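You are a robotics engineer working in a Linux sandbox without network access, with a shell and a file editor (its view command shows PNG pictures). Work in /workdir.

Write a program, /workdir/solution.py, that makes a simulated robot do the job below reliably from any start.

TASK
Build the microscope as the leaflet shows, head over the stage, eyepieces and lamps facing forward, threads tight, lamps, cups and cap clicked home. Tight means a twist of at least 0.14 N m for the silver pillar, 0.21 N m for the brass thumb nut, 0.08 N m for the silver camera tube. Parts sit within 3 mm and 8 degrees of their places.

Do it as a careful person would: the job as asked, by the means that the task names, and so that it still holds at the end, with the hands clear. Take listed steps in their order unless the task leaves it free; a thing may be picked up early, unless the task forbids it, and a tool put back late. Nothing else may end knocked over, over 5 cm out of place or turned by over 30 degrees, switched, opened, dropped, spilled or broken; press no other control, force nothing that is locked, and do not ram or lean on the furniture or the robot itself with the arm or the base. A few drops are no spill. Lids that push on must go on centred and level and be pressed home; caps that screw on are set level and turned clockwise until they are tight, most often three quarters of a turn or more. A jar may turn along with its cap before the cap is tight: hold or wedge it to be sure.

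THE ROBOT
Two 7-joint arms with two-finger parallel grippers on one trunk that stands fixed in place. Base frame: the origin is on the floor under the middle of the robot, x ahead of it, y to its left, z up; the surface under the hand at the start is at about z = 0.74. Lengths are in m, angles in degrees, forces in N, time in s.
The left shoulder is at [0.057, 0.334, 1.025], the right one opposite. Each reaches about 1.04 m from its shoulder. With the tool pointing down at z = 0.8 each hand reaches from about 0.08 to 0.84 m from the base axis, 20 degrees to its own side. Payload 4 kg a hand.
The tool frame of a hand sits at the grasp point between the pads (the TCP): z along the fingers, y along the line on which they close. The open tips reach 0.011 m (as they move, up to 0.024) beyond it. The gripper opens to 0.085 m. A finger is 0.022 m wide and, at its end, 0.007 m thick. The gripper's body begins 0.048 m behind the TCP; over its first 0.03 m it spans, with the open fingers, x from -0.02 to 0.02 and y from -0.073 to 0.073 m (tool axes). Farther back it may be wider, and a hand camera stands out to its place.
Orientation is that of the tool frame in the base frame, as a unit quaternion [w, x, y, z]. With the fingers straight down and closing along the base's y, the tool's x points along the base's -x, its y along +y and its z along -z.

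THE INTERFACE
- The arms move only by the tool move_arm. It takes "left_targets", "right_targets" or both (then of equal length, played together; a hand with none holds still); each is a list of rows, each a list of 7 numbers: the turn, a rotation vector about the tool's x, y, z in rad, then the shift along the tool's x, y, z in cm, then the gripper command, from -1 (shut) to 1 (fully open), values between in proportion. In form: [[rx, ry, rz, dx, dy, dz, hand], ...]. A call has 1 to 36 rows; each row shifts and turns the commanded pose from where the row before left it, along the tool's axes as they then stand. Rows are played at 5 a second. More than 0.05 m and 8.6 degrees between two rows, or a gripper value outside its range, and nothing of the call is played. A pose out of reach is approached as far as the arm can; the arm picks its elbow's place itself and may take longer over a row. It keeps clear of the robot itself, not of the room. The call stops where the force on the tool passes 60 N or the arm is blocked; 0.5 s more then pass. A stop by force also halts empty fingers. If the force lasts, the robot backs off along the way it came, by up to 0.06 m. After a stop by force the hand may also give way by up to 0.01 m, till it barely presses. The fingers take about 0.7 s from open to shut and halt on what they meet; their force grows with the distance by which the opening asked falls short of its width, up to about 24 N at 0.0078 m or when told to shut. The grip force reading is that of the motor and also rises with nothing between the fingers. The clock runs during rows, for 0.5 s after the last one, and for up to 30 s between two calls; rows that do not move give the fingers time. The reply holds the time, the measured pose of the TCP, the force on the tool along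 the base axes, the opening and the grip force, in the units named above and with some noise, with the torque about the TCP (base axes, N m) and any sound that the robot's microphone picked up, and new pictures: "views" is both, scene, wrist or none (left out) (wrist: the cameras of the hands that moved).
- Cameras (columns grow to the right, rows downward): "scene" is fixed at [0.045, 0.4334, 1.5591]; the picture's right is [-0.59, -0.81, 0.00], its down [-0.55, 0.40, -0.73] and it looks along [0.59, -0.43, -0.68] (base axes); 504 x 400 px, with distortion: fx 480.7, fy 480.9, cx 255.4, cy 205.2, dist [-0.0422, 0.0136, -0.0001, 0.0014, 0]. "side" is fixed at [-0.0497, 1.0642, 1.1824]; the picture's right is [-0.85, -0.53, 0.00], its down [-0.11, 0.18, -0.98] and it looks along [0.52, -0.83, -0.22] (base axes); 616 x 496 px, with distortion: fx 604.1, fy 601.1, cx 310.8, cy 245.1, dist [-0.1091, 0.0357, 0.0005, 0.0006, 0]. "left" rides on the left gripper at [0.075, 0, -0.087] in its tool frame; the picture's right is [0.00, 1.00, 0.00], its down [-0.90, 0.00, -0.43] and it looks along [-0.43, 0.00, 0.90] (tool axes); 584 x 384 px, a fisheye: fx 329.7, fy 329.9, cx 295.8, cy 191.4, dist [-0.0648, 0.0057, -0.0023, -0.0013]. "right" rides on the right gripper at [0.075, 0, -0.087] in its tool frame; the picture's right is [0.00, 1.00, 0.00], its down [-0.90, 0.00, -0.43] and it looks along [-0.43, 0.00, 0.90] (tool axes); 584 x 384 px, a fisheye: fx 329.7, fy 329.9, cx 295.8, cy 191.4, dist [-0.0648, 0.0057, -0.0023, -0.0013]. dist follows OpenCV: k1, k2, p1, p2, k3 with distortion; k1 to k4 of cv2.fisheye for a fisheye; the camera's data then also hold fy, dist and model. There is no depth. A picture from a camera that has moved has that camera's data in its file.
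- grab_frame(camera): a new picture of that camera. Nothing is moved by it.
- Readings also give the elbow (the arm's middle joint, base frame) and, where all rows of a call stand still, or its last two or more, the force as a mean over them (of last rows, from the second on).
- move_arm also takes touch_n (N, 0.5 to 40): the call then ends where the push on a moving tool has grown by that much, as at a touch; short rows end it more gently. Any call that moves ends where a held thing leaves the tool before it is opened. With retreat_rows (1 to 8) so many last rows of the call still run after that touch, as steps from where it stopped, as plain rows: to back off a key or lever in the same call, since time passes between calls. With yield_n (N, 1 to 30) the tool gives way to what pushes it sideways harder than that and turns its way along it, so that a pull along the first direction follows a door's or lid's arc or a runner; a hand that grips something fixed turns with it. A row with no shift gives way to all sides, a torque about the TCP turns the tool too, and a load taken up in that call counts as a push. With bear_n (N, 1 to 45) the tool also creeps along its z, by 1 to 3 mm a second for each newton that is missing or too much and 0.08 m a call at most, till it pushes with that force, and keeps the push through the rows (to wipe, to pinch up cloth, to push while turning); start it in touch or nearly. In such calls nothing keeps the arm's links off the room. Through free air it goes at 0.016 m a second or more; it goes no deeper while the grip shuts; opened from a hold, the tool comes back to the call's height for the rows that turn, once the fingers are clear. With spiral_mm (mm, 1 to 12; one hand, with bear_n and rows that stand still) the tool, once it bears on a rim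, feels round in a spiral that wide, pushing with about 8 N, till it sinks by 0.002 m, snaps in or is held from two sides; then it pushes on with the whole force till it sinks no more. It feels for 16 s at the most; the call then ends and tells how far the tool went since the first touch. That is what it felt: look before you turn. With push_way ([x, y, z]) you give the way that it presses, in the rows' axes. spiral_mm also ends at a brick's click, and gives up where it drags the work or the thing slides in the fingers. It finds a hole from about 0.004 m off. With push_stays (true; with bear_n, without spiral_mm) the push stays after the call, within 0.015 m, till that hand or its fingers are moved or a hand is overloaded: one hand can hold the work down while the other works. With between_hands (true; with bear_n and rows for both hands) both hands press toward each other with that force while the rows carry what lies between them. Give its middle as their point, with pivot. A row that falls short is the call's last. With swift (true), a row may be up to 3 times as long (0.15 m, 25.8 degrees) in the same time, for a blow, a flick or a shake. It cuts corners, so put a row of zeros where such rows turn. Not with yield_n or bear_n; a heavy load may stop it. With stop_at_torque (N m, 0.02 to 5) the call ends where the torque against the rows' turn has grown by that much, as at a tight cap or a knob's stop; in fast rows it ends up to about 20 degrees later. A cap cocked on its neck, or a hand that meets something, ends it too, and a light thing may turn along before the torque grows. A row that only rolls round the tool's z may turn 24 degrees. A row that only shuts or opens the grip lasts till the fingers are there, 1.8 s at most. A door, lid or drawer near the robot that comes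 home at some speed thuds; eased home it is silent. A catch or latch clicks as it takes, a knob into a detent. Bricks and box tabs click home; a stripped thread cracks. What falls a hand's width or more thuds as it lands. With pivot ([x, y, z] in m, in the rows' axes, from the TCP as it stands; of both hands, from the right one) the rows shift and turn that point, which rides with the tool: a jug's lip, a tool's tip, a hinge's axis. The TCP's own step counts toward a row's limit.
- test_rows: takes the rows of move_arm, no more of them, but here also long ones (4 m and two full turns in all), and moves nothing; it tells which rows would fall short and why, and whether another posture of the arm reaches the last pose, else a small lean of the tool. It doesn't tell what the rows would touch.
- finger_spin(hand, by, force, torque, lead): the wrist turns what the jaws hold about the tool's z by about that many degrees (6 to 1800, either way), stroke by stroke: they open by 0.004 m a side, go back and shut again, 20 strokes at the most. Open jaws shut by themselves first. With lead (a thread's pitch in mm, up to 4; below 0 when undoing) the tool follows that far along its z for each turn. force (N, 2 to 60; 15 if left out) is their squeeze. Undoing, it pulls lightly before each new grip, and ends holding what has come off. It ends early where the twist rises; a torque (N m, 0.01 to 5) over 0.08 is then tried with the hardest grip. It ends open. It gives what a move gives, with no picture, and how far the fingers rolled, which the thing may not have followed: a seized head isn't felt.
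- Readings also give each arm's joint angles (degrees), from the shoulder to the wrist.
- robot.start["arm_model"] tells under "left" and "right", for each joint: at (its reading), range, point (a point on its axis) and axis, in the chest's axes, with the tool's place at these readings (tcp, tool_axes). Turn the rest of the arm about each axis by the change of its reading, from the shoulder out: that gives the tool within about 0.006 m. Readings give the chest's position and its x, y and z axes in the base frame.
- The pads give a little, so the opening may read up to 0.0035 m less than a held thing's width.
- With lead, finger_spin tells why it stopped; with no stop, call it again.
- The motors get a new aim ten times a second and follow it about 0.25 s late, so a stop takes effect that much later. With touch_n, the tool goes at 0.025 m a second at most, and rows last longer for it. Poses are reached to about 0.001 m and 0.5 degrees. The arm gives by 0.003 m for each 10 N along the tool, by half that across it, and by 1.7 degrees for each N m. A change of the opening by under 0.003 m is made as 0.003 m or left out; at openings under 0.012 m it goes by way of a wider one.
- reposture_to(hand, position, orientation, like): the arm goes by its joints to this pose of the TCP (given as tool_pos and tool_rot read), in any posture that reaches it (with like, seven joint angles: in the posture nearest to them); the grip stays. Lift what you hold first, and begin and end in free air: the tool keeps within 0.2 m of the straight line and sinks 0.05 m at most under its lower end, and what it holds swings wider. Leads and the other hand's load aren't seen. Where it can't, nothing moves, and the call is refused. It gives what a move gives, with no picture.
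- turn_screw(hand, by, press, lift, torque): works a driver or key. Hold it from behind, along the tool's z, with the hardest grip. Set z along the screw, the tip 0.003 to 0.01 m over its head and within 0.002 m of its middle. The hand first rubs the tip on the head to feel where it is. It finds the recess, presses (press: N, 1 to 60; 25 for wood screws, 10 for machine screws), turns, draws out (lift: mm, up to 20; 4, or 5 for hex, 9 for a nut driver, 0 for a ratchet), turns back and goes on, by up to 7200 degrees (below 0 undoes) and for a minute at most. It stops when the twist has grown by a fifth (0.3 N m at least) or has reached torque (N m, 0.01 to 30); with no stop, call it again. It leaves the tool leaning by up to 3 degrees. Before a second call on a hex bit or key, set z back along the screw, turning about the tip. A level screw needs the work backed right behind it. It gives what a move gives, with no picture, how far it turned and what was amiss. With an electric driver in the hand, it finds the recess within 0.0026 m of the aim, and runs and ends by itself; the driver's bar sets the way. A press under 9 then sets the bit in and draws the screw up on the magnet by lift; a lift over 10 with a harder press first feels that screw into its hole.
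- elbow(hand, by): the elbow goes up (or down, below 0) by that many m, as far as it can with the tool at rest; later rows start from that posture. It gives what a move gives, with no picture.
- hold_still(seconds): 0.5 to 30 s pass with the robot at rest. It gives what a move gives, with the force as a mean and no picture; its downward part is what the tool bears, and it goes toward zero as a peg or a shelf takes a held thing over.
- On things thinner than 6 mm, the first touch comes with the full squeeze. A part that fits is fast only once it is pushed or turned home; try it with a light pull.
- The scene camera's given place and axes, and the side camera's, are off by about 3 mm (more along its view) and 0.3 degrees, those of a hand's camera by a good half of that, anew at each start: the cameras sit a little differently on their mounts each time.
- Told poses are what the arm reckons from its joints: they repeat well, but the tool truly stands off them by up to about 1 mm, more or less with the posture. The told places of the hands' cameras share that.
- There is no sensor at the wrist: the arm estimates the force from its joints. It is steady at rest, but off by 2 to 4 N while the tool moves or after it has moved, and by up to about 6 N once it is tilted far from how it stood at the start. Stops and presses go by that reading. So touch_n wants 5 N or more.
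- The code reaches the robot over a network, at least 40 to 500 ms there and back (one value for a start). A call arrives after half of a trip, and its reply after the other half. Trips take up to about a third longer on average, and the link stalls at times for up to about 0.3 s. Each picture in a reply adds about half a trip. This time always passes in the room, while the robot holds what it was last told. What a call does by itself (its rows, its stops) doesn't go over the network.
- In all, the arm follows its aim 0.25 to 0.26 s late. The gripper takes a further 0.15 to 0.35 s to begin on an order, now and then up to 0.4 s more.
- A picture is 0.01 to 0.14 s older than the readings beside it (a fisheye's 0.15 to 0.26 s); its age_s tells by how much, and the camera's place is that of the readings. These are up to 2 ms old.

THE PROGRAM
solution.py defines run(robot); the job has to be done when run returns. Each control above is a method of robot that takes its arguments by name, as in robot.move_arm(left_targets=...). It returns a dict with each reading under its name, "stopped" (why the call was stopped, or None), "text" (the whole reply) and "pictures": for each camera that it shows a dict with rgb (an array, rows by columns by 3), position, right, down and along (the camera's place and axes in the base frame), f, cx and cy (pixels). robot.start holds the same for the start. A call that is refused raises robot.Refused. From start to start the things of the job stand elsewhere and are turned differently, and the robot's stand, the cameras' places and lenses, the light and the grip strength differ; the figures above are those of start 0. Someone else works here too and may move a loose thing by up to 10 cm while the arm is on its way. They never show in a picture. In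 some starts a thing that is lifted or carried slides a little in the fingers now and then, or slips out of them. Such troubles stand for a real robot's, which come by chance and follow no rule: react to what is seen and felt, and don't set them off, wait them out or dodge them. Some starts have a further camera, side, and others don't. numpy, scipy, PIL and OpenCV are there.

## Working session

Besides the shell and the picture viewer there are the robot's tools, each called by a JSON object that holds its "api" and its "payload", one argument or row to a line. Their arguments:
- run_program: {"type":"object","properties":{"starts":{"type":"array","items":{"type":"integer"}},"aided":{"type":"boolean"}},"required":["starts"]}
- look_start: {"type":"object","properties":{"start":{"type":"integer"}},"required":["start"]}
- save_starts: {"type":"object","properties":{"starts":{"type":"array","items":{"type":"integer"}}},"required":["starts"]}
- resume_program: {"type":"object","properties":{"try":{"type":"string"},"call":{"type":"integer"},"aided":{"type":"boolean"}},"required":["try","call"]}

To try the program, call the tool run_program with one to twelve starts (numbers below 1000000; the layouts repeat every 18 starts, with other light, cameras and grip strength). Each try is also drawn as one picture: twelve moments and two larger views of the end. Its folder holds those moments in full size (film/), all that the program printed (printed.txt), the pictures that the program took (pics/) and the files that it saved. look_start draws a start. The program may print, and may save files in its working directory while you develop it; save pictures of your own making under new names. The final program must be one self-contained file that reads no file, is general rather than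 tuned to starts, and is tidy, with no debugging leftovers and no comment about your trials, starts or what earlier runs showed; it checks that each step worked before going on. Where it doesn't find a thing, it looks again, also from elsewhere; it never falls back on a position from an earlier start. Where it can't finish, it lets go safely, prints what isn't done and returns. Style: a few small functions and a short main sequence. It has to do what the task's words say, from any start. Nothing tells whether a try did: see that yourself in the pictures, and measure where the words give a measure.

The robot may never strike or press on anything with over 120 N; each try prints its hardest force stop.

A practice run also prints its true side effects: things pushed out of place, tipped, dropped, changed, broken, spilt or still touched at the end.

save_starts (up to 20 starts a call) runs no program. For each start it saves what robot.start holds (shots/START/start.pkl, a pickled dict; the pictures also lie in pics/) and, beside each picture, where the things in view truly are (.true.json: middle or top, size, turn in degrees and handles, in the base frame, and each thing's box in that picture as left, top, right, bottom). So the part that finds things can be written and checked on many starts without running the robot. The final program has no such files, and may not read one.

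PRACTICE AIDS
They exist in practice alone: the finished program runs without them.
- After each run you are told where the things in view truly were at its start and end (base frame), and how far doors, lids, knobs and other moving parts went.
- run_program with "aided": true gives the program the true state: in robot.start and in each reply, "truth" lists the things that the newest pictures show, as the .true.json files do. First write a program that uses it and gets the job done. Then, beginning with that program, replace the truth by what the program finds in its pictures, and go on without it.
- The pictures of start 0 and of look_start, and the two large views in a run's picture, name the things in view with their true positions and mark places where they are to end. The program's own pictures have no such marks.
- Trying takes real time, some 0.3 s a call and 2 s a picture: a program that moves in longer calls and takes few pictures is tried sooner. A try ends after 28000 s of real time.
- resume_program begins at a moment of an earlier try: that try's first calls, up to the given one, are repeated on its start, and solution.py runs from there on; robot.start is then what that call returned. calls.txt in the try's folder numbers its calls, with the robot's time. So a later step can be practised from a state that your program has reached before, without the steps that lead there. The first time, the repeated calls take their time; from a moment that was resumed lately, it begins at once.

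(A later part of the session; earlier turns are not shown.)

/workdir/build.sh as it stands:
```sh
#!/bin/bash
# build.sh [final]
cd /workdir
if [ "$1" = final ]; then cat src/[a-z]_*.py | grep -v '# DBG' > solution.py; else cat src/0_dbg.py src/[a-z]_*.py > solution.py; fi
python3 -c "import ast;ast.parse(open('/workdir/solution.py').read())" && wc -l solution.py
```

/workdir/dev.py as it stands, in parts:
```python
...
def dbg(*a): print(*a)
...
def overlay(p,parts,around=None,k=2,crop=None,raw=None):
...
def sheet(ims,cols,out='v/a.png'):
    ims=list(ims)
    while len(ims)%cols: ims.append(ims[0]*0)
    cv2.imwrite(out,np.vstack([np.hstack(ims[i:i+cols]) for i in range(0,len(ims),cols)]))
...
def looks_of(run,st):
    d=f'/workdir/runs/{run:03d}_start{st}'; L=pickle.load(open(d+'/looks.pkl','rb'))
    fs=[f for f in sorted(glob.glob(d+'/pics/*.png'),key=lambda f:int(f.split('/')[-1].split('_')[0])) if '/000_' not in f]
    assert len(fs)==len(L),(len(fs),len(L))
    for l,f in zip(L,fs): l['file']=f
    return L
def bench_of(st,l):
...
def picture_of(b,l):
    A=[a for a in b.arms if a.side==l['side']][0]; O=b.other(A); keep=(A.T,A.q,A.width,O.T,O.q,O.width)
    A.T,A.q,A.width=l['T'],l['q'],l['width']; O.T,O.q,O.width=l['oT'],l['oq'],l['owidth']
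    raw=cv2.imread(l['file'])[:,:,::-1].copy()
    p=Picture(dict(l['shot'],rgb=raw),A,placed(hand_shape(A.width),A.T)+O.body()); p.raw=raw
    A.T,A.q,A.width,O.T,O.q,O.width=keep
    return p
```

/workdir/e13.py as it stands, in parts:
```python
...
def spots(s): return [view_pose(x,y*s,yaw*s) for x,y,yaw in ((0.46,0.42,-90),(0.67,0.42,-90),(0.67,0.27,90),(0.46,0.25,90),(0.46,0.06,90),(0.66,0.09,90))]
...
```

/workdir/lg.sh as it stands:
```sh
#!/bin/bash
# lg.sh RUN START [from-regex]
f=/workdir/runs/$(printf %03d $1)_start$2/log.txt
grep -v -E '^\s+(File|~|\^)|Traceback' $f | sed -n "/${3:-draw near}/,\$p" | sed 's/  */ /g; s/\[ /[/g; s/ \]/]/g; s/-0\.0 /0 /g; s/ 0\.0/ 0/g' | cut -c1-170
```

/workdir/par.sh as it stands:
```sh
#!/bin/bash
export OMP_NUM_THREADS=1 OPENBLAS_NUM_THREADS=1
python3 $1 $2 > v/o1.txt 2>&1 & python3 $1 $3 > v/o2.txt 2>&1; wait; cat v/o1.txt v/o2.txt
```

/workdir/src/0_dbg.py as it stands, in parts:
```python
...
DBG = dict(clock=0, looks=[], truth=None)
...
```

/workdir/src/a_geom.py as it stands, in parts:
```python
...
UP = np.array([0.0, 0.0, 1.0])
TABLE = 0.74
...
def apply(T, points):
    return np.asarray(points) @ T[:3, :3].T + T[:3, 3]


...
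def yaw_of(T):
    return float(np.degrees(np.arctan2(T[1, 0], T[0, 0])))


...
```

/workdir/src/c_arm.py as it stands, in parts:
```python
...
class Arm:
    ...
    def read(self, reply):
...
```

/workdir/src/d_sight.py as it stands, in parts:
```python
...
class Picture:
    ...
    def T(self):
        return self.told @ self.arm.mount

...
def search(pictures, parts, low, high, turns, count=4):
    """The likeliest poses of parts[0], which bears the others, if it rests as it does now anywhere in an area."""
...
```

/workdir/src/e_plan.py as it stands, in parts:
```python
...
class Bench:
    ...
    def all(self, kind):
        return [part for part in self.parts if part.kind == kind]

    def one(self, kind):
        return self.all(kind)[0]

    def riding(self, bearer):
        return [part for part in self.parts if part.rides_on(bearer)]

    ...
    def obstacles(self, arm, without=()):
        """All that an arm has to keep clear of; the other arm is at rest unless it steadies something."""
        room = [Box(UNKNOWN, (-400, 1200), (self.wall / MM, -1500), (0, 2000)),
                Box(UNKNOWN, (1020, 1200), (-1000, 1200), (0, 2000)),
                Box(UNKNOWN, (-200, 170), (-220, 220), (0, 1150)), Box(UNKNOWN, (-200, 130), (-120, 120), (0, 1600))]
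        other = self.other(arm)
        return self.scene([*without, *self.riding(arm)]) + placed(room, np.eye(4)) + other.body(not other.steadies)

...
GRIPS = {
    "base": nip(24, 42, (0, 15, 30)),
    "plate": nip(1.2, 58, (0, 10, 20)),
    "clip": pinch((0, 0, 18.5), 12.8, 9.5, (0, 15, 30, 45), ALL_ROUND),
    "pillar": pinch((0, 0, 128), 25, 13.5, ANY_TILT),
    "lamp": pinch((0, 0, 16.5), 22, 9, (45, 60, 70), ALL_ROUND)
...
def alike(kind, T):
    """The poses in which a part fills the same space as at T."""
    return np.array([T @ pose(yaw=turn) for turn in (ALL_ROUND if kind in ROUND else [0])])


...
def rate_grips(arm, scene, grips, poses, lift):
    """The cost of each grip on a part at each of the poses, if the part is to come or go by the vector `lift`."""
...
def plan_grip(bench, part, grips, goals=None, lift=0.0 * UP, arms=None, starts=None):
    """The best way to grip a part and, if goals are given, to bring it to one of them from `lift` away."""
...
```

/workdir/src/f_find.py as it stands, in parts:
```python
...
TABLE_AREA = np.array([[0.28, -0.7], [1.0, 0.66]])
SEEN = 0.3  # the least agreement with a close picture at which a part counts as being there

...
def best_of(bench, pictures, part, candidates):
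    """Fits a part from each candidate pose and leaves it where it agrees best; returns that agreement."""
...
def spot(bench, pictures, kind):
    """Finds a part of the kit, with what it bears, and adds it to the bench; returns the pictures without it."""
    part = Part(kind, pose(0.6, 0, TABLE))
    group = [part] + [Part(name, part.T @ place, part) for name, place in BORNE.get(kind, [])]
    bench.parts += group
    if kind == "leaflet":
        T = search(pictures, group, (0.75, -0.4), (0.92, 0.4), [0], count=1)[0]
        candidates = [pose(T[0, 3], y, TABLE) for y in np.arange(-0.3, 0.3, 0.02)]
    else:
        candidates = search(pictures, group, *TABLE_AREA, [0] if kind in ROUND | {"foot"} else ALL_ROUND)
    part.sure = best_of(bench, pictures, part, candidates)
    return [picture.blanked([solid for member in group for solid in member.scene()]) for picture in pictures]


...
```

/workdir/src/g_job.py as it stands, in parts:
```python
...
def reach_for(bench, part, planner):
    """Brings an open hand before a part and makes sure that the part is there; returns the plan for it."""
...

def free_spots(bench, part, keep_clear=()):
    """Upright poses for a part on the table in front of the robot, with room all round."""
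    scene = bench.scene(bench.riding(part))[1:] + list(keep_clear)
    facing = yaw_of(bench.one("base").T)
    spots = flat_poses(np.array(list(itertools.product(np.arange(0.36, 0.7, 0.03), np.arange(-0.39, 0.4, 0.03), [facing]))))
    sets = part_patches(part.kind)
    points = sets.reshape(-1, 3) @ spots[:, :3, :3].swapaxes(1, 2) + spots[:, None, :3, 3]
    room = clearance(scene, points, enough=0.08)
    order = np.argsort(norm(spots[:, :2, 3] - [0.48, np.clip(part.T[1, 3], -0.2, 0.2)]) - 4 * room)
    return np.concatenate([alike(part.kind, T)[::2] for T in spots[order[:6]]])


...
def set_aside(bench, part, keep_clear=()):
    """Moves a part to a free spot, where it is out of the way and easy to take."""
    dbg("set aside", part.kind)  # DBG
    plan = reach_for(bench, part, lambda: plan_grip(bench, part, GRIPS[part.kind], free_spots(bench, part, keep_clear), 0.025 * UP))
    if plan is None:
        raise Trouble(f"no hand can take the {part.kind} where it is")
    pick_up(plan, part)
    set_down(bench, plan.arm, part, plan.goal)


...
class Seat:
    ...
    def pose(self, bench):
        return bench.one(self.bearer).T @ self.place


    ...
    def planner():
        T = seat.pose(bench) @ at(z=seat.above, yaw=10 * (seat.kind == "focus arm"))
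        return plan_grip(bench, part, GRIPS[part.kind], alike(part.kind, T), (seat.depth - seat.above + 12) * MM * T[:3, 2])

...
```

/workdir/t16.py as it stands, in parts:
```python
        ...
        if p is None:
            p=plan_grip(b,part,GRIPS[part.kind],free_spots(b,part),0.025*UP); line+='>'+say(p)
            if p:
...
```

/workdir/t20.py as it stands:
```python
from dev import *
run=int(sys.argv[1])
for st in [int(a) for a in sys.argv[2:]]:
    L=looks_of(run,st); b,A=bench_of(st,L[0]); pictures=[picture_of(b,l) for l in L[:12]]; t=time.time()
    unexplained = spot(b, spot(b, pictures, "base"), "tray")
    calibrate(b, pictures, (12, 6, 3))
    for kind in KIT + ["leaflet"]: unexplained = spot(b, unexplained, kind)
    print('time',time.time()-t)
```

```bash
cd /workdir && ./lg.sh 21 0 | head -42; ./lg.sh 21 3 | head -20; ./lg.sh 21 8 | head -34
```

```text
124 draw near 000 from [0.5 -0.031] 2.6
124 STEP plate
124 plan plate right cost 0.7 tilt 0 z [-0. 0. -1.] x [0.98 -0.2 -0.]
134 sight[16] plate 0.58 0.50 : 0.4 0.6 0 | 0 0 0 : 0 0 0 | 0 0 0
136 sight[17] plate 0.60 0.52 : 0.1 0 0 | 0 0 0 : 0 0 0 | 0 0 0
144 grasp w 57.2 of 58.0 F [0.5 0.3 0.1]
157 in hand[18] 0.52 -0.8 0 1.1 | 0.1 0.4 0 w 57.2
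157 sight[18] base 0.72 0.73 : 0 -0.4 0 | 0 0 0 : 0 0 0 | 0 0 0
162 short 0.7 F [0.1 -0.4 1.2] -0.1 -0.2 -0.7 | -0.1 0.1 0.1
165 sight[19] plate 0.64 0.41 : 0 -0.4 0 | 0 0 -0.1 : 0 -0.2 0.2 | 0 0 0
165 seated -0.1 -0.1 0.2 | 0 0 -60.0
165 STEP clip
165 plan clip right cost 0.8 tilt 15 z [0.25 -0.05 -0.97] x [0.95 -0.19 0.26]
173 sight[20] clip 0.64 0.52 : -0.1 0 0 | 0 0 0.2 : 0.7 0.1 0 | 0 0 -0.3
175 sight[21] clip 0.63 0.46 : 0 0 0 | 0 0 0 : 0.3 0.1 0 | 0 0 -0.2
185 grasp w 12.8 of 12.8 F [-0.3 0. 1.1]
197 ! r right hand out of reach, approached as far as the arm can: row 1
199 in hand[22] 0.24 0.1 -0.1 0.6 | 0 -0.6 0 w 12.8
199 sight[22] base 0.71 0.78 : -0.1 0.2 0 | 0 0 0 : 0 0 0 | 0 0 -0.0
206 short 0.5 F [0.4 -0.5 1.] -0.5 -0.1 -0.7 | 0 0.4 -0.3
209 sight[23] clip 0.64 0.47 : -0.2 -0.3 0 | 0 0 -0.1 : -0.2 0 -1.1 | 0 0 -0.3
209 seated -0.2 0 -1.1 | 0 0 -0.4
209 STEP clip
209 plan clip right cost 0.7 tilt 15 z [0.23 -0.11 -0.97] x [0.87 -0.43 0.26]
218 ! r right hand out of reach, approached as far as the arm can: row 1
220 sight[24] clip 0.63 0.50 : 0.7 -0.2 0 | 0 0 0 : 0 0.2 0 | 0 0 -0.4
222 sight[25] clip 0.63 0.48 : 0.1 0 0 | 0 0 0.1 : 0 0.3 0 | 0 0 -0.6
232 grasp w 12.8 of 12.8 F [0.1 0. 0.5]
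245 in hand[26] 0.31 0.5 0 -0.1 | 0 0.9 0 w 12.8
245 sight[26] base 0.54 0.60 : 0.5 0.3 0 | 0 0 0.1 : 0 0 0 | 0 0 0
251 short 0.6 F [2. -1. 1.8] -0.1 -0.1 -0.7 | -0.1 0 -0.0
254 sight[27] clip 0.55 0.39 : -0.3 -0.2 0 | 0 0 0.3 : -0.1 0.1 -0.6 | 0 0 -0.5
254 seated -0.1 0.1 -0.6 | 0 0 -0.1
254 STEP pillar
254 plan pillar left cost 0.4 tilt 15 z [0.22 -0.13 -0.97] x [0.84 -0.48 0.26]
268 sight[28] pillar 0.43 0.25 : -0.1 -0.5 0 | 0 0 0 : 0.2 0.1 0 | 0 0 -0.0
268 find_again pillar
282 foot [0.666 0.151] -0 [0.07 05 05]
324 foot [0.704 032] 0 [0.58 0.22 06]
324 plan pillar left cost 0.4 tilt 15 z [0.22 -0.13 -0.97] x [0.84 -0.48 0.26]
329 sight[43] pillar 0.48 0.29 : 0.3 0.1 0 | 0 0 0 : 0.1 0 0 | 0 0 -0.0
329 find_again pillar
117 draw near 060 from [0.609 005] 175.5
117 plan base right cost 1.3 tilt 0 z [-0. 0. -1.] x [0.18 -0.98 -0.]
129 sight[16] base 0.70 0.71 : 0.1 -0.1 0 | 0 0 0.2 : 0 0 0 | 0 0 -0.0
131 sight[17] base 0.64 0.64 : 0.3 0.1 0 | 0 0 0 : 0 0 0 | 0 0 0
141 grasp w 42.1 of 42.0 F [-0.5 -0.8 0.1]
149 base [0.545 007] 175 [0.69 0.69 0.68]
149 draw near 000 from [0.545 007] 174.8
149 STEP plate
149 plan plate right cost 0.7 tilt 0 z [-0. 0. -1.] x [0.87 -0.5 -0.]
153 sight[19] plate 0.58 0.47 : 0.1 0 0 | 0 0 0 : 0 0 0 | 0 0 -0.0
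155 sight[20] plate 0.57 0.47 : -0.1 0.2 0 | 0 0 0 : 0 0 0 | 0 0 0
163 grasp w 57.6 of 58.0 F [-1. -0.4 0.8]
172 ! r right hand out of reach, approached as far as the arm can: row 1
177 in hand[21] 0.42 -0.8 0.1 0.7 | -0.1 1.1 0 w 57.6
177 sight[21] base 0.73 0.73 : -1.4 1.0 0 | 0 0 -0.2 : 0 0 0 | 0 0 -0.0
182 short 1.8 F [0.2 -0.2 1.7] 0 -0.4 -1.8 | -0.1 0.2 -0.1
185 sight[22] plate 0.64 0.33 : -0.4 0.1 0 | 0 0 0.1 : 0 -0.2 0.1 | 0 0 0
185 seated 0.2 0.1 0.1 | 0 0 135.0
185 STEP clip
185 set aside clip
132 draw near 000 from [0.555 -0.113] -171.3
132 STEP plate
132 plan plate right cost 0.8 tilt 0 z [-0. 0. -1.] x [0.87 -0.5 -0.]
146 sight[16] plate 0.57 0.47 : -0.1 0.1 0 | 0 0 0 : 0.1 0 0 | 0 0 0
149 sight[17] plate 0.57 0.48 : 0.2 0.1 0 | 0 0 0 : 0 0 0 | 0 0 0
160 grasp w 57.5 of 58.0 F [0.3 1.7 1.2]
174 in hand[18] 0.49 -0.8 0.1 0.7 | -0.2 0.8 0 w 57.5
174 sight[18] base 0.75 0.76 : -0.4 0.2 0 | 0 0 0 : 0 0 0 | 0 0 -0.0
180 short 0.8 F [-0.9 -0.1 2.3] -0.2 -0.5 -0.8 | 0 0.1 0.1
183 sight[19] plate 0.64 0.40 : -0.1 0.2 0 | 0 0 0.1 : 0.1 -0.3 1.5 | 0 0 0
183 seated 0.1 0.3 1.5 | 0 0 135.0
183 STEP clip
183 plan clip right cost 0.6 tilt 15 z [0.26 -0. -0.97] x [0.97 -0.01 0.26]
192 sight[20] clip 0.61 0.46 : -0.1 0.1 0 | 0 0 0.2 : 0.5 0.1 0 | 0 0 -0.2
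196 sight[21] clip 0.59 0.48 : -0.1 0.1 0 | 0 0 0 : 0.4 -0.1 0 | 0 0 0.2
206 grasp w 12.9 of 12.8 F [0.5 0.6 0.8]
215 in hand[22] 0.37 0.6 0.1 0.1 | 0 -0.5 -0.2 w 12.9
215 sight[22] base 0.70 0.76 : 0.6 0.3 0 | 0 0 0 : 0 0 0 | 0 0 -0.0
222 short 0.5 F [0.9 0.4 0.8] -0.1 0 -0.6 | 0.4 -0.2 -0.1
225 sight[23] clip 0.57 0.40 : -0.1 0.2 0 | 0 0 0 : -0.2 0.1 -1.1 | 0 0 -0.4
225 seated -0.2 0.1 -1.1 | 0 0 -0.3
225 STEP clip
225 plan clip right cost 0.8 tilt 15 z [0.18 -0.18 -0.97] x [0.68 -0.68 0.26]
231 sight[24] clip 0.62 0.55 : 0.4 -0.5 0 | 0 0 -0.2 : 0.2 -0.1 0 | 0 0 0.2
234 sight[25] clip 0.59 0.49 : -0.1 0.2 0 | 0 0 -0.4 : -0.1 0 0 | 0 0 0.1
244 grasp w 12.9 of 12.8 F [1.4 0.3 1.2]
254 in hand[26] 0.39 0.4 0 0.1 | 0 -0.4 0 w 12.9
254 sight[26] base 0.68 0.70 : 0.2 -0.4 0 | 0 0 0 : 0.1 0 0 | 0 0 0
261 short 0.1 F [1. 0.3 1.4] -0.2 0.3 -0.2 | 0 -0.4 -0.1
264 sight[27] clip 0.50 0.29 : -0.1 0 0 | 0 0 -4.5 : -0.1 -0.1 -0.9 | 0 0 -0.7
264 seated -0.2 -0.1 -0.9 | 0 0 -5.1
264 STEP pillar
264 plan pillar left cost 0.6 tilt 30 z [0.48 -0.13 -0.87] x [0.84 -0.22 0.5]
276 sight[28] pillar 0.42 0.24 : 0.4 0 0 | 0 0 0 : 0.1 0 0 | 0 0 0
```

```bash
cd /workdir && cat > t21.py <<'E'
from dev import *
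L=looks_of(21,3); b,A=bench_of(3,L[-1])
for p in b.parts: print(p.kind,p.T[:3,3].round(3),round(yaw_of(p.T)),end='; ')
c=b.all('clip')[0]; G=GRIPS['clip']; A=b.arms[0]; A.width=0.07
print(rate_grips(A,b.obstacles(A,[c]),G,c.T[None],0.025*UP).reshape(4,24))
L=looks_of(21,0); ims=[]
for i in (28,43,22,18):
    b,A=bench_of(0,L[i]); p=picture_of(b,L[i]); part={28:b.one('pillar'),43:b.one('pillar'),22:b.all('clip')[0],18:b.one('plate')}[i]
    ims.append(overlay(p,b.riding(part.parent) if i>25 else [part,b.one('base')],k=2,crop=(apply(part.T,[0,0,0.09 if i>25 else 0]),110)))
sheet(ims,4)
E
python3 t21.py; sed -n '135,150p' runs/021_start0/calls.txt | paste -sd' '; grep -n -B3 -A3 ' 197\.' runs/021_start0/calls.txt | paste -sd' '
```

```text
base [0.55 0.01 0.74] 175; tray [ 0.67 -0.25  0.74] -180; plate [0.51 0.01 0.76] -50; ring [ 0.67 -0.25  0.76] -180; washer [ 0.67 -0.32  0.76] -180; clip [ 0.76 -0.16  0.76] 180; clip [ 0.76 -0.21  0.76] -180; lamp [ 0.76 -0.27  0.76] -180; lamp [ 0.76 -0.33  0.76] -180; head [0.47 0.31 0.74] 156; focus arm [0.63 0.2  0.74] -179; foot [0.73 0.18 0.74] 0; pillar [0.73 0.18 0.75] 0; sleeve [0.87 0.2  0.74] 0; camera [ 0.46 -0.41  0.74] 0; nut [ 0.76 -0.48  0.74] 0; eyepiece [ 0.5  -0.28  0.74] 0; eyepiece [ 0.58 -0.51  0.74] 0; cup [ 0.86 -0.37  0.74] 0; cup [ 0.57 -0.44  0.74] 0; tube [0.76 0.42 0.74] 0; cap [ 0.45 -0.16  0.74] 0; leaflet [ 0.75 -0.08  0.74] -1; [[inf inf inf inf inf inf inf inf inf inf inf inf inf inf inf inf inf inf inf inf inf inf inf inf]
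 [inf inf inf inf inf inf inf inf inf inf inf inf inf inf inf inf inf inf inf inf inf inf inf inf]
 [inf inf inf inf inf inf inf inf inf inf inf inf inf inf inf inf inf inf inf inf inf inf inf inf]
 [inf inf inf inf inf inf inf inf inf inf inf inf inf inf inf inf inf inf inf inf inf inf inf inf]]
135 224.0 s move_arm 136 227.2 s move_arm 137 228.2 s move_arm 138 229.2 s move_arm 139 230.2 s move_arm 140 231.6 s move_arm 141 233.6 s move_arm 142 235.2 s move_arm 143 237.6 s move_arm 144 240.0 s move_arm 145 242.4 s move_arm 146 243.8 s move_arm 147 244.8 s move_arm 148 244.9 s grab_frame 149 246.2 s move_arm 150 247.2 s move_arm
112-112 190.7 s move_arm 113-113 193.1 s move_arm 114-114 195.6 s move_arm 115:115 197.0 s elbow 116-116 198.4 s move_arm 117-117 199.4 s move_arm 118-118 199.6 s grab_frame
```

View /workdir/v/a.png

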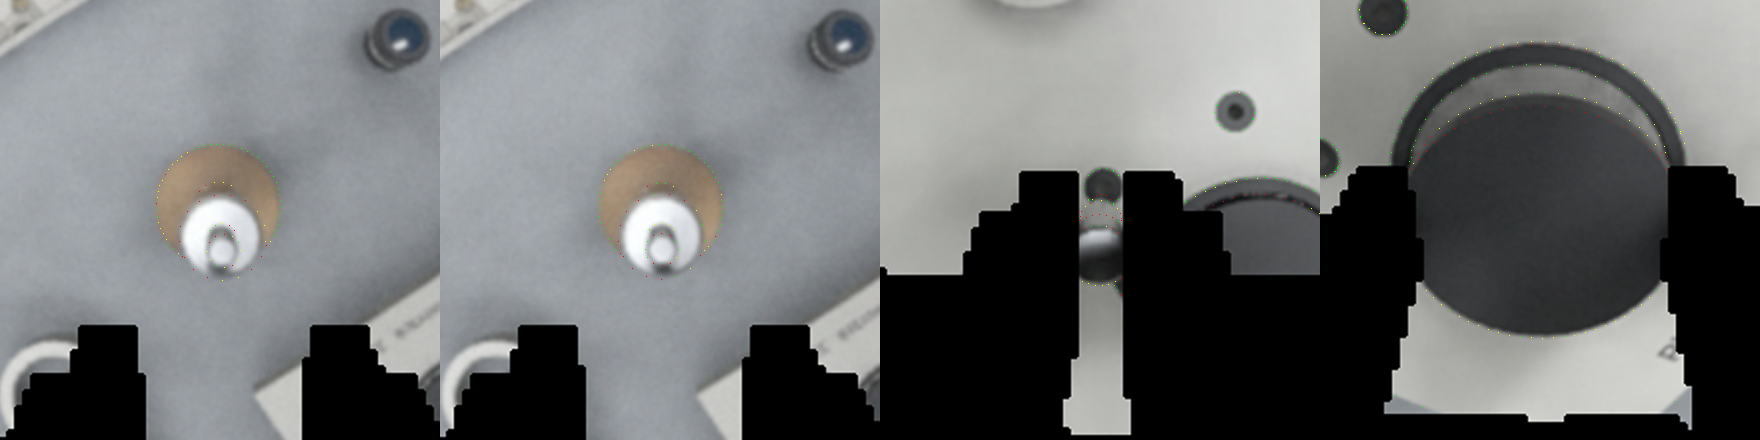

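```bash
cd /workdir && python3 - <<'E'
p='src/f_find.py'; s=open(p).read()
s=s.replace('''        T = search(pictures, group, (0.75, -0.4), (0.92, 0.4), [0], count=1)[0]
        candidates = [pose(T[0, 3], y, TABLE) for y in np.arange(-0.3, 0.3, 0.02)]
''','''        best_of(bench, pictures, part, search(pictures, group, (0.78, -0.35), (0.93, 0.35), [0], count=10))
        candidates = [part.T @ pose(y=y) for y in np.arange(-0.3, 0.3, 0.02)]
''')
s=s.replace("SEEN = 0.3 ","SEEN = 0.15 ")
open(p,'w').write(s)
p='src/g_job.py'; s=open(p).read()
s=s.replace('''def free_spots(bench, part, keep_clear=()):''','''def free_spots(bench, part, turns, keep_clear=()):''')
s=s.replace('''np.arange(-0.39, 0.4, 0.03), [facing]))))''','''np.arange(-0.39, 0.4, 0.03), facing + np.array(turns)))))''')
s=s.replace('''    return np.concatenate([alike(part.kind, T)[::2] for T in spots[order[:6]]])''','''    return np.concatenate([alike(part.kind, T)[::2] for T in spots[order[:6 * len(turns)]]])''')
s=s.replace('''    dbg("set aside", part.kind)  # DBG
    plan = reach_for(bench, part, lambda: plan_grip(bench, part, GRIPS[part.kind], free_spots(bench, part, keep_clear), 0.025 * UP))
''','''    def planner(turns):
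        return plan_grip(bench, part, GRIPS[part.kind], free_spots(bench, part, turns, keep_clear), 0.025 * UP)

    dbg("set aside", part.kind)  # DBG
    plan = reach_for(bench, part, lambda: planner([0]) or planner(range(45, 360, 45)))
''')
open(p,'w').write(s)
p='t16.py'; s=open(p).read()
s=s.replace("p=plan_grip(b,part,GRIPS[part.kind],free_spots(b,part),0.025*UP)","p=plan_grip(b,part,GRIPS[part.kind],free_spots(b,part,[0]),0.025*UP) or plan_grip(b,part,GRIPS[part.kind],free_spots(b,part,range(45,360,45)),0.025*UP)")
open(p,'w').write(s)
E
python3 t16.py 12; ./par.sh t20.py "21 0 3" "21 8" | grep -E 'leaflet|time'; ./build.sh
```

```text
12 drag 0.005 0.4 pla r0/1 cli r15/1 cli r15/1 pil r30/1+r0/0 lam r45/2 lam r45/2 sle r45/2 rin r0/1 foc r15/1 was r0/1 nut r0/1+r0/1 cap r0/1 hea NONE>l75/8>r0/1 tub r15/0 HOLD l75/2+r0/0 cam r30/1 eye r15/1 eye r15/1 cup r0/1 cup r0/2 9
   leaflet [ 0.84 -0.07] 0 [0.61 0.49 0.29]
   leaflet [ 0.84 -0.07] 0 [0.61 0.52 0.5 ]
time 33.77689814567566
   leaflet [ 0.84 -0.05] -2 [0.54 0.45 0.27]
   leaflet [ 0.84 -0.08] -2 [0.62 0.55 0.55]
time 30.74422311782837
   leaflet [ 0.85 -0.21] 0 [0.5  0.5  0.41]
   leaflet [ 0.84 -0.16] 0 [0.58 0.53 0.52]
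time 31.39097309112549
1421 solution.py
```

{"api": "run_program", "payload": {
  "starts": [0,3,8]
}}

```text
start 0: the program ran to its end; ended at 1580 s after 668 calls; force stops 0; side effects: sc head is still touched; sc eye1 is still touched; picture: runs/022_start0/film.png
truly, at the start (base frame, m): microscope base middle [0.501, -0.031, 0.761], turned 93.0 degrees; black stage plate middle [0.65, -0.223, 0.759], turned -71.0 degrees; stage clip middle [0.716, -0.184, 0.768], turned -71.0 degrees; stage clip middle [0.732, -0.232, 0.768], turned -71.0 degrees; blue spacer sleeve middle [0.744, 0.355, 0.787], turned 81.0 degrees; red thrust ring middle [0.674, -0.294, 0.758], turned -71.0 degrees; focus arm middle [0.608, 0.17, 0.765], turned 76.0 degrees; steel washer middle [0.696, -0.36, 0.757], turned -71.0 degrees; microscope head middle [0.588, 0.334, 0.818], turned 48.0 degrees; green eyepiece camera middle [0.5, -0.282, 0.766], turned 91.0 degrees; eyepiece middle [0.734, -0.087, 0.765], turned 110.0 degrees; eyepiece middle [0.542, -0.188, 0.765], turned 4.0 degrees; spot lamp middle [0.76, -0.285, 0.805], turned -71.0 degrees; spot lamp middle [0.78, -0.342, 0.805], turned -71.0 degrees; silver pillar middle [0.704, 0.032, 0.837], turned -125.0 degrees; brass thumb nut middle [0.565, -0.395, 0.747], turned 177.0 degrees
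truly, at the end (base frame, m): microscope base middle [0.499, -0.031, 0.761], turned 92.0 degrees; black stage plate middle [0.538, -0.03, 0.765], turned 62.0 degrees; stage clip middle [0.511, -0.05, 0.766], turned 92.0 degrees; stage clip middle [0.51, -0.011, 0.766], turned 92.0 degrees; blue spacer sleeve middle [0.423, -0.033, 0.817], turned 21.0 degrees; red thrust ring middle [0.423, -0.033, 0.867], turned 146.0 degrees; focus arm middle [0.487, -0.031, 0.893], turned 92.0 degrees; steel washer middle [0.423, -0.033, 0.92], turned 39.0 degrees; microscope head middle [0.546, -0.028, 0.918], turned 92.0 degrees; green eyepiece camera middle [0.527, -0.029, 1.012], turned 63.0 degrees; eyepiece middle [0.577, -0.059, 0.991], turned 84.0 degrees; eyepiece middle [0.574, 0.005, 0.992], turned -93.0 degrees; spot lamp middle [0.511, -0.096, 0.804], turned 94.0 degrees; spot lamp middle [0.507, 0.035, 0.804], turned 94.0 degrees; silver pillar middle [0.424, -0.033, 0.859], turned 130.0 degrees; brass thumb nut middle [0.424, -0.033, 0.928], turned -87.0 degrees
    put_on(bench, seat, part)
    ~~~~~~^^^^^^^^^^^^^^^^^^^
  File "solution.py", line 1341, in put_on
    lower(arm, tool, seat)
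    ~~~~~^^^^^^^^^^^^^^^^^
  File "solution.py", line 1310, in lower
    raise Trouble(f"the {seat.kind} does not go on")
<run_path>.Trouble: the eyepiece does not go on

start 3: the program ran to its end; ended at 140 s after 80 calls; force stops 0; side effects: none; picture: runs/022_start3/film.png
truly, at the start (base frame, m): microscope base middle [0.608, 0.005, 0.761], turned -94.0 degrees; black stage plate middle [0.666, -0.176, 0.759], turned -90.0 degrees; stage clip middle [0.741, -0.161, 0.768], turned -90.0 degrees; stage clip middle [0.741, -0.211, 0.768], turned -90.0 degrees; blue spacer sleeve middle [0.87, 0.197, 0.787], turned -118.0 degrees; red thrust ring middle [0.666, -0.251, 0.758], turned -90.0 degrees; focus arm middle [0.57, 0.198, 0.765], turned -89.0 degrees; steel washer middle [0.666, -0.321, 0.757], turned -90.0 degrees; microscope head middle [0.465, 0.313, 0.818], turned -114.0 degrees; green eyepiece camera middle [0.454, -0.406, 0.766], turned -113.0 degrees; eyepiece middle [0.585, -0.507, 0.765], turned -40.0 degrees; eyepiece middle [0.496, -0.28, 0.765], turned -111.0 degrees; spot lamp middle [0.751, -0.271, 0.805], turned -90.0 degrees; spot lamp middle [0.751, -0.331, 0.805], turned -90.0 degrees; silver pillar middle [0.731, 0.182, 0.837], turned -74.0 degrees; brass thumb nut middle [0.761, -0.477, 0.747], turned -7.0 degrees
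truly, at the end (base frame, m): microscope base middle [0.511, -0.004, 0.761], turned -94.0 degrees; black stage plate middle [0.666, -0.176, 0.759], turned -90.0 degrees; stage clip middle [0.741, -0.161, 0.768], turned -90.0 degrees; stage clip middle [0.741, -0.211, 0.768], turned -90.0 degrees; blue spacer sleeve middle [0.87, 0.197, 0.787], turned -118.0 degrees; red thrust ring middle [0.666, -0.251, 0.758], turned -90.0 degrees; focus arm middle [0.57, 0.198, 0.765], turned -89.0 degrees; steel washer middle [0.666, -0.321, 0.757], turned -90.0 degrees; microscope head middle [0.465, 0.313, 0.818], turned -114.0 degrees; green eyepiece camera middle [0.454, -0.406, 0.766], turned -113.0 degrees; eyepiece middle [0.585, -0.507, 0.765], turned -40.0 degrees; eyepiece middle [0.496, -0.28, 0.765], turned -111.0 degrees; spot lamp middle [0.751, -0.271, 0.805], turned -90.0 degrees; spot lamp middle [0.751, -0.331, 0.805], turned -90.0 degrees; silver pillar middle [0.731, 0.182, 0.837], turned -74.0 degrees; brass thumb nut middle [0.761, -0.477, 0.747], turned -7.0 degrees
~~~~~^^^^^^^
  File "solution.py", line 1291, in draw_near
    grasp(plan, base)
    ~~~~~^^^^^^^^^^^^
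  File "solution.py", line 1167, in grasp
    raise Trouble(f"the fingers did not close on the {part.kind} as they should")
<run_path>.Trouble: the fingers did not close on the base as they should

start 8: the program ran to its end; ended at 947 s after 477 calls; force stops 0; side effects: none; picture: runs/022_start8/film.png
truly, at the start (base frame, m): microscope base middle [0.555, -0.113, 0.761], turned -81.0 degrees; black stage plate middle [0.663, -0.29, 0.759], turned -90.0 degrees; stage clip middle [0.738, -0.275, 0.768], turned -90.0 degrees; stage clip middle [0.738, -0.325, 0.768], turned -90.0 degrees; blue spacer sleeve middle [0.715, 0.283, 0.787], turned -164.0 degrees; red thrust ring middle [0.663, -0.365, 0.758], turned -90.0 degrees; focus arm middle [0.642, 0.055, 0.765], turned 89.0 degrees; steel washer middle [0.663, -0.435, 0.757], turned -90.0 degrees; microscope head middle [0.531, 0.172, 0.818], turned 70.0 degrees; green eyepiece camera middle [0.563, -0.45, 0.766], turned -161.0 degrees; eyepiece middle [0.655, -0.523, 0.765], turned 155.0 degrees; eyepiece middle [0.813, -0.346, 0.765], turned -10.0 degrees; spot lamp middle [0.748, -0.385, 0.805], turned -90.0 degrees; spot lamp middle [0.748, -0.445, 0.805], turned -90.0 degrees; silver pillar middle [0.787, 0.063, 0.837], turned -82.0 degrees; brass thumb nut middle [0.761, -0.152, 0.747], turned 49.0 degrees
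truly, at the end (base frame, m): microscope base middle [0.555, -0.113, 0.761], turned -81.0 degrees; black stage plate middle [0.516, -0.119, 0.765], turned 85.0 degrees; stage clip middle [0.541, -0.095, 0.766], turned -80.0 degrees; stage clip middle [0.547, -0.135, 0.766], turned -80.0 degrees; blue spacer sleeve middle [0.63, -0.101, 0.818], turned -141.0 degrees; red thrust ring middle [0.63, -0.101, 0.867], turned -21.0 degrees; focus arm middle [0.569, -0.122, 0.893], turned -71.0 degrees; steel washer middle [0.63, -0.101, 0.921], turned -81.0 degrees; microscope head middle [0.55, 0.245, 0.784], turned 89.0 degrees; green eyepiece camera middle [0.563, -0.45, 0.766], turned -161.0 degrees; eyepiece middle [0.655, -0.523, 0.765], turned 155.0 degrees; eyepiece middle [0.813, -0.346, 0.765], turned -10.0 degrees; spot lamp middle [0.535, -0.049, 0.804], turned -82.0 degrees; spot lamp middle [0.556, -0.179, 0.804], turned -82.0 degrees; silver pillar middle [0.63, -0.101, 0.859], turned -133.0 degrees; brass thumb nut middle [0.63, -0.101, 0.936], turned 73.0 degrees
lambda: plan_grip(bench, part, upright))
  File "solution.py", line 1145, in reach_for
    find_again(bench, part)
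    ~~~~~~~~~~^^^^^^^^^^^^^
  File "solution.py", line 1114, in find_again
    raise Trouble(f"the {part.kind} is nowhere to be seen")
<run_path>.Trouble: the nut is nowhere to be seen
```

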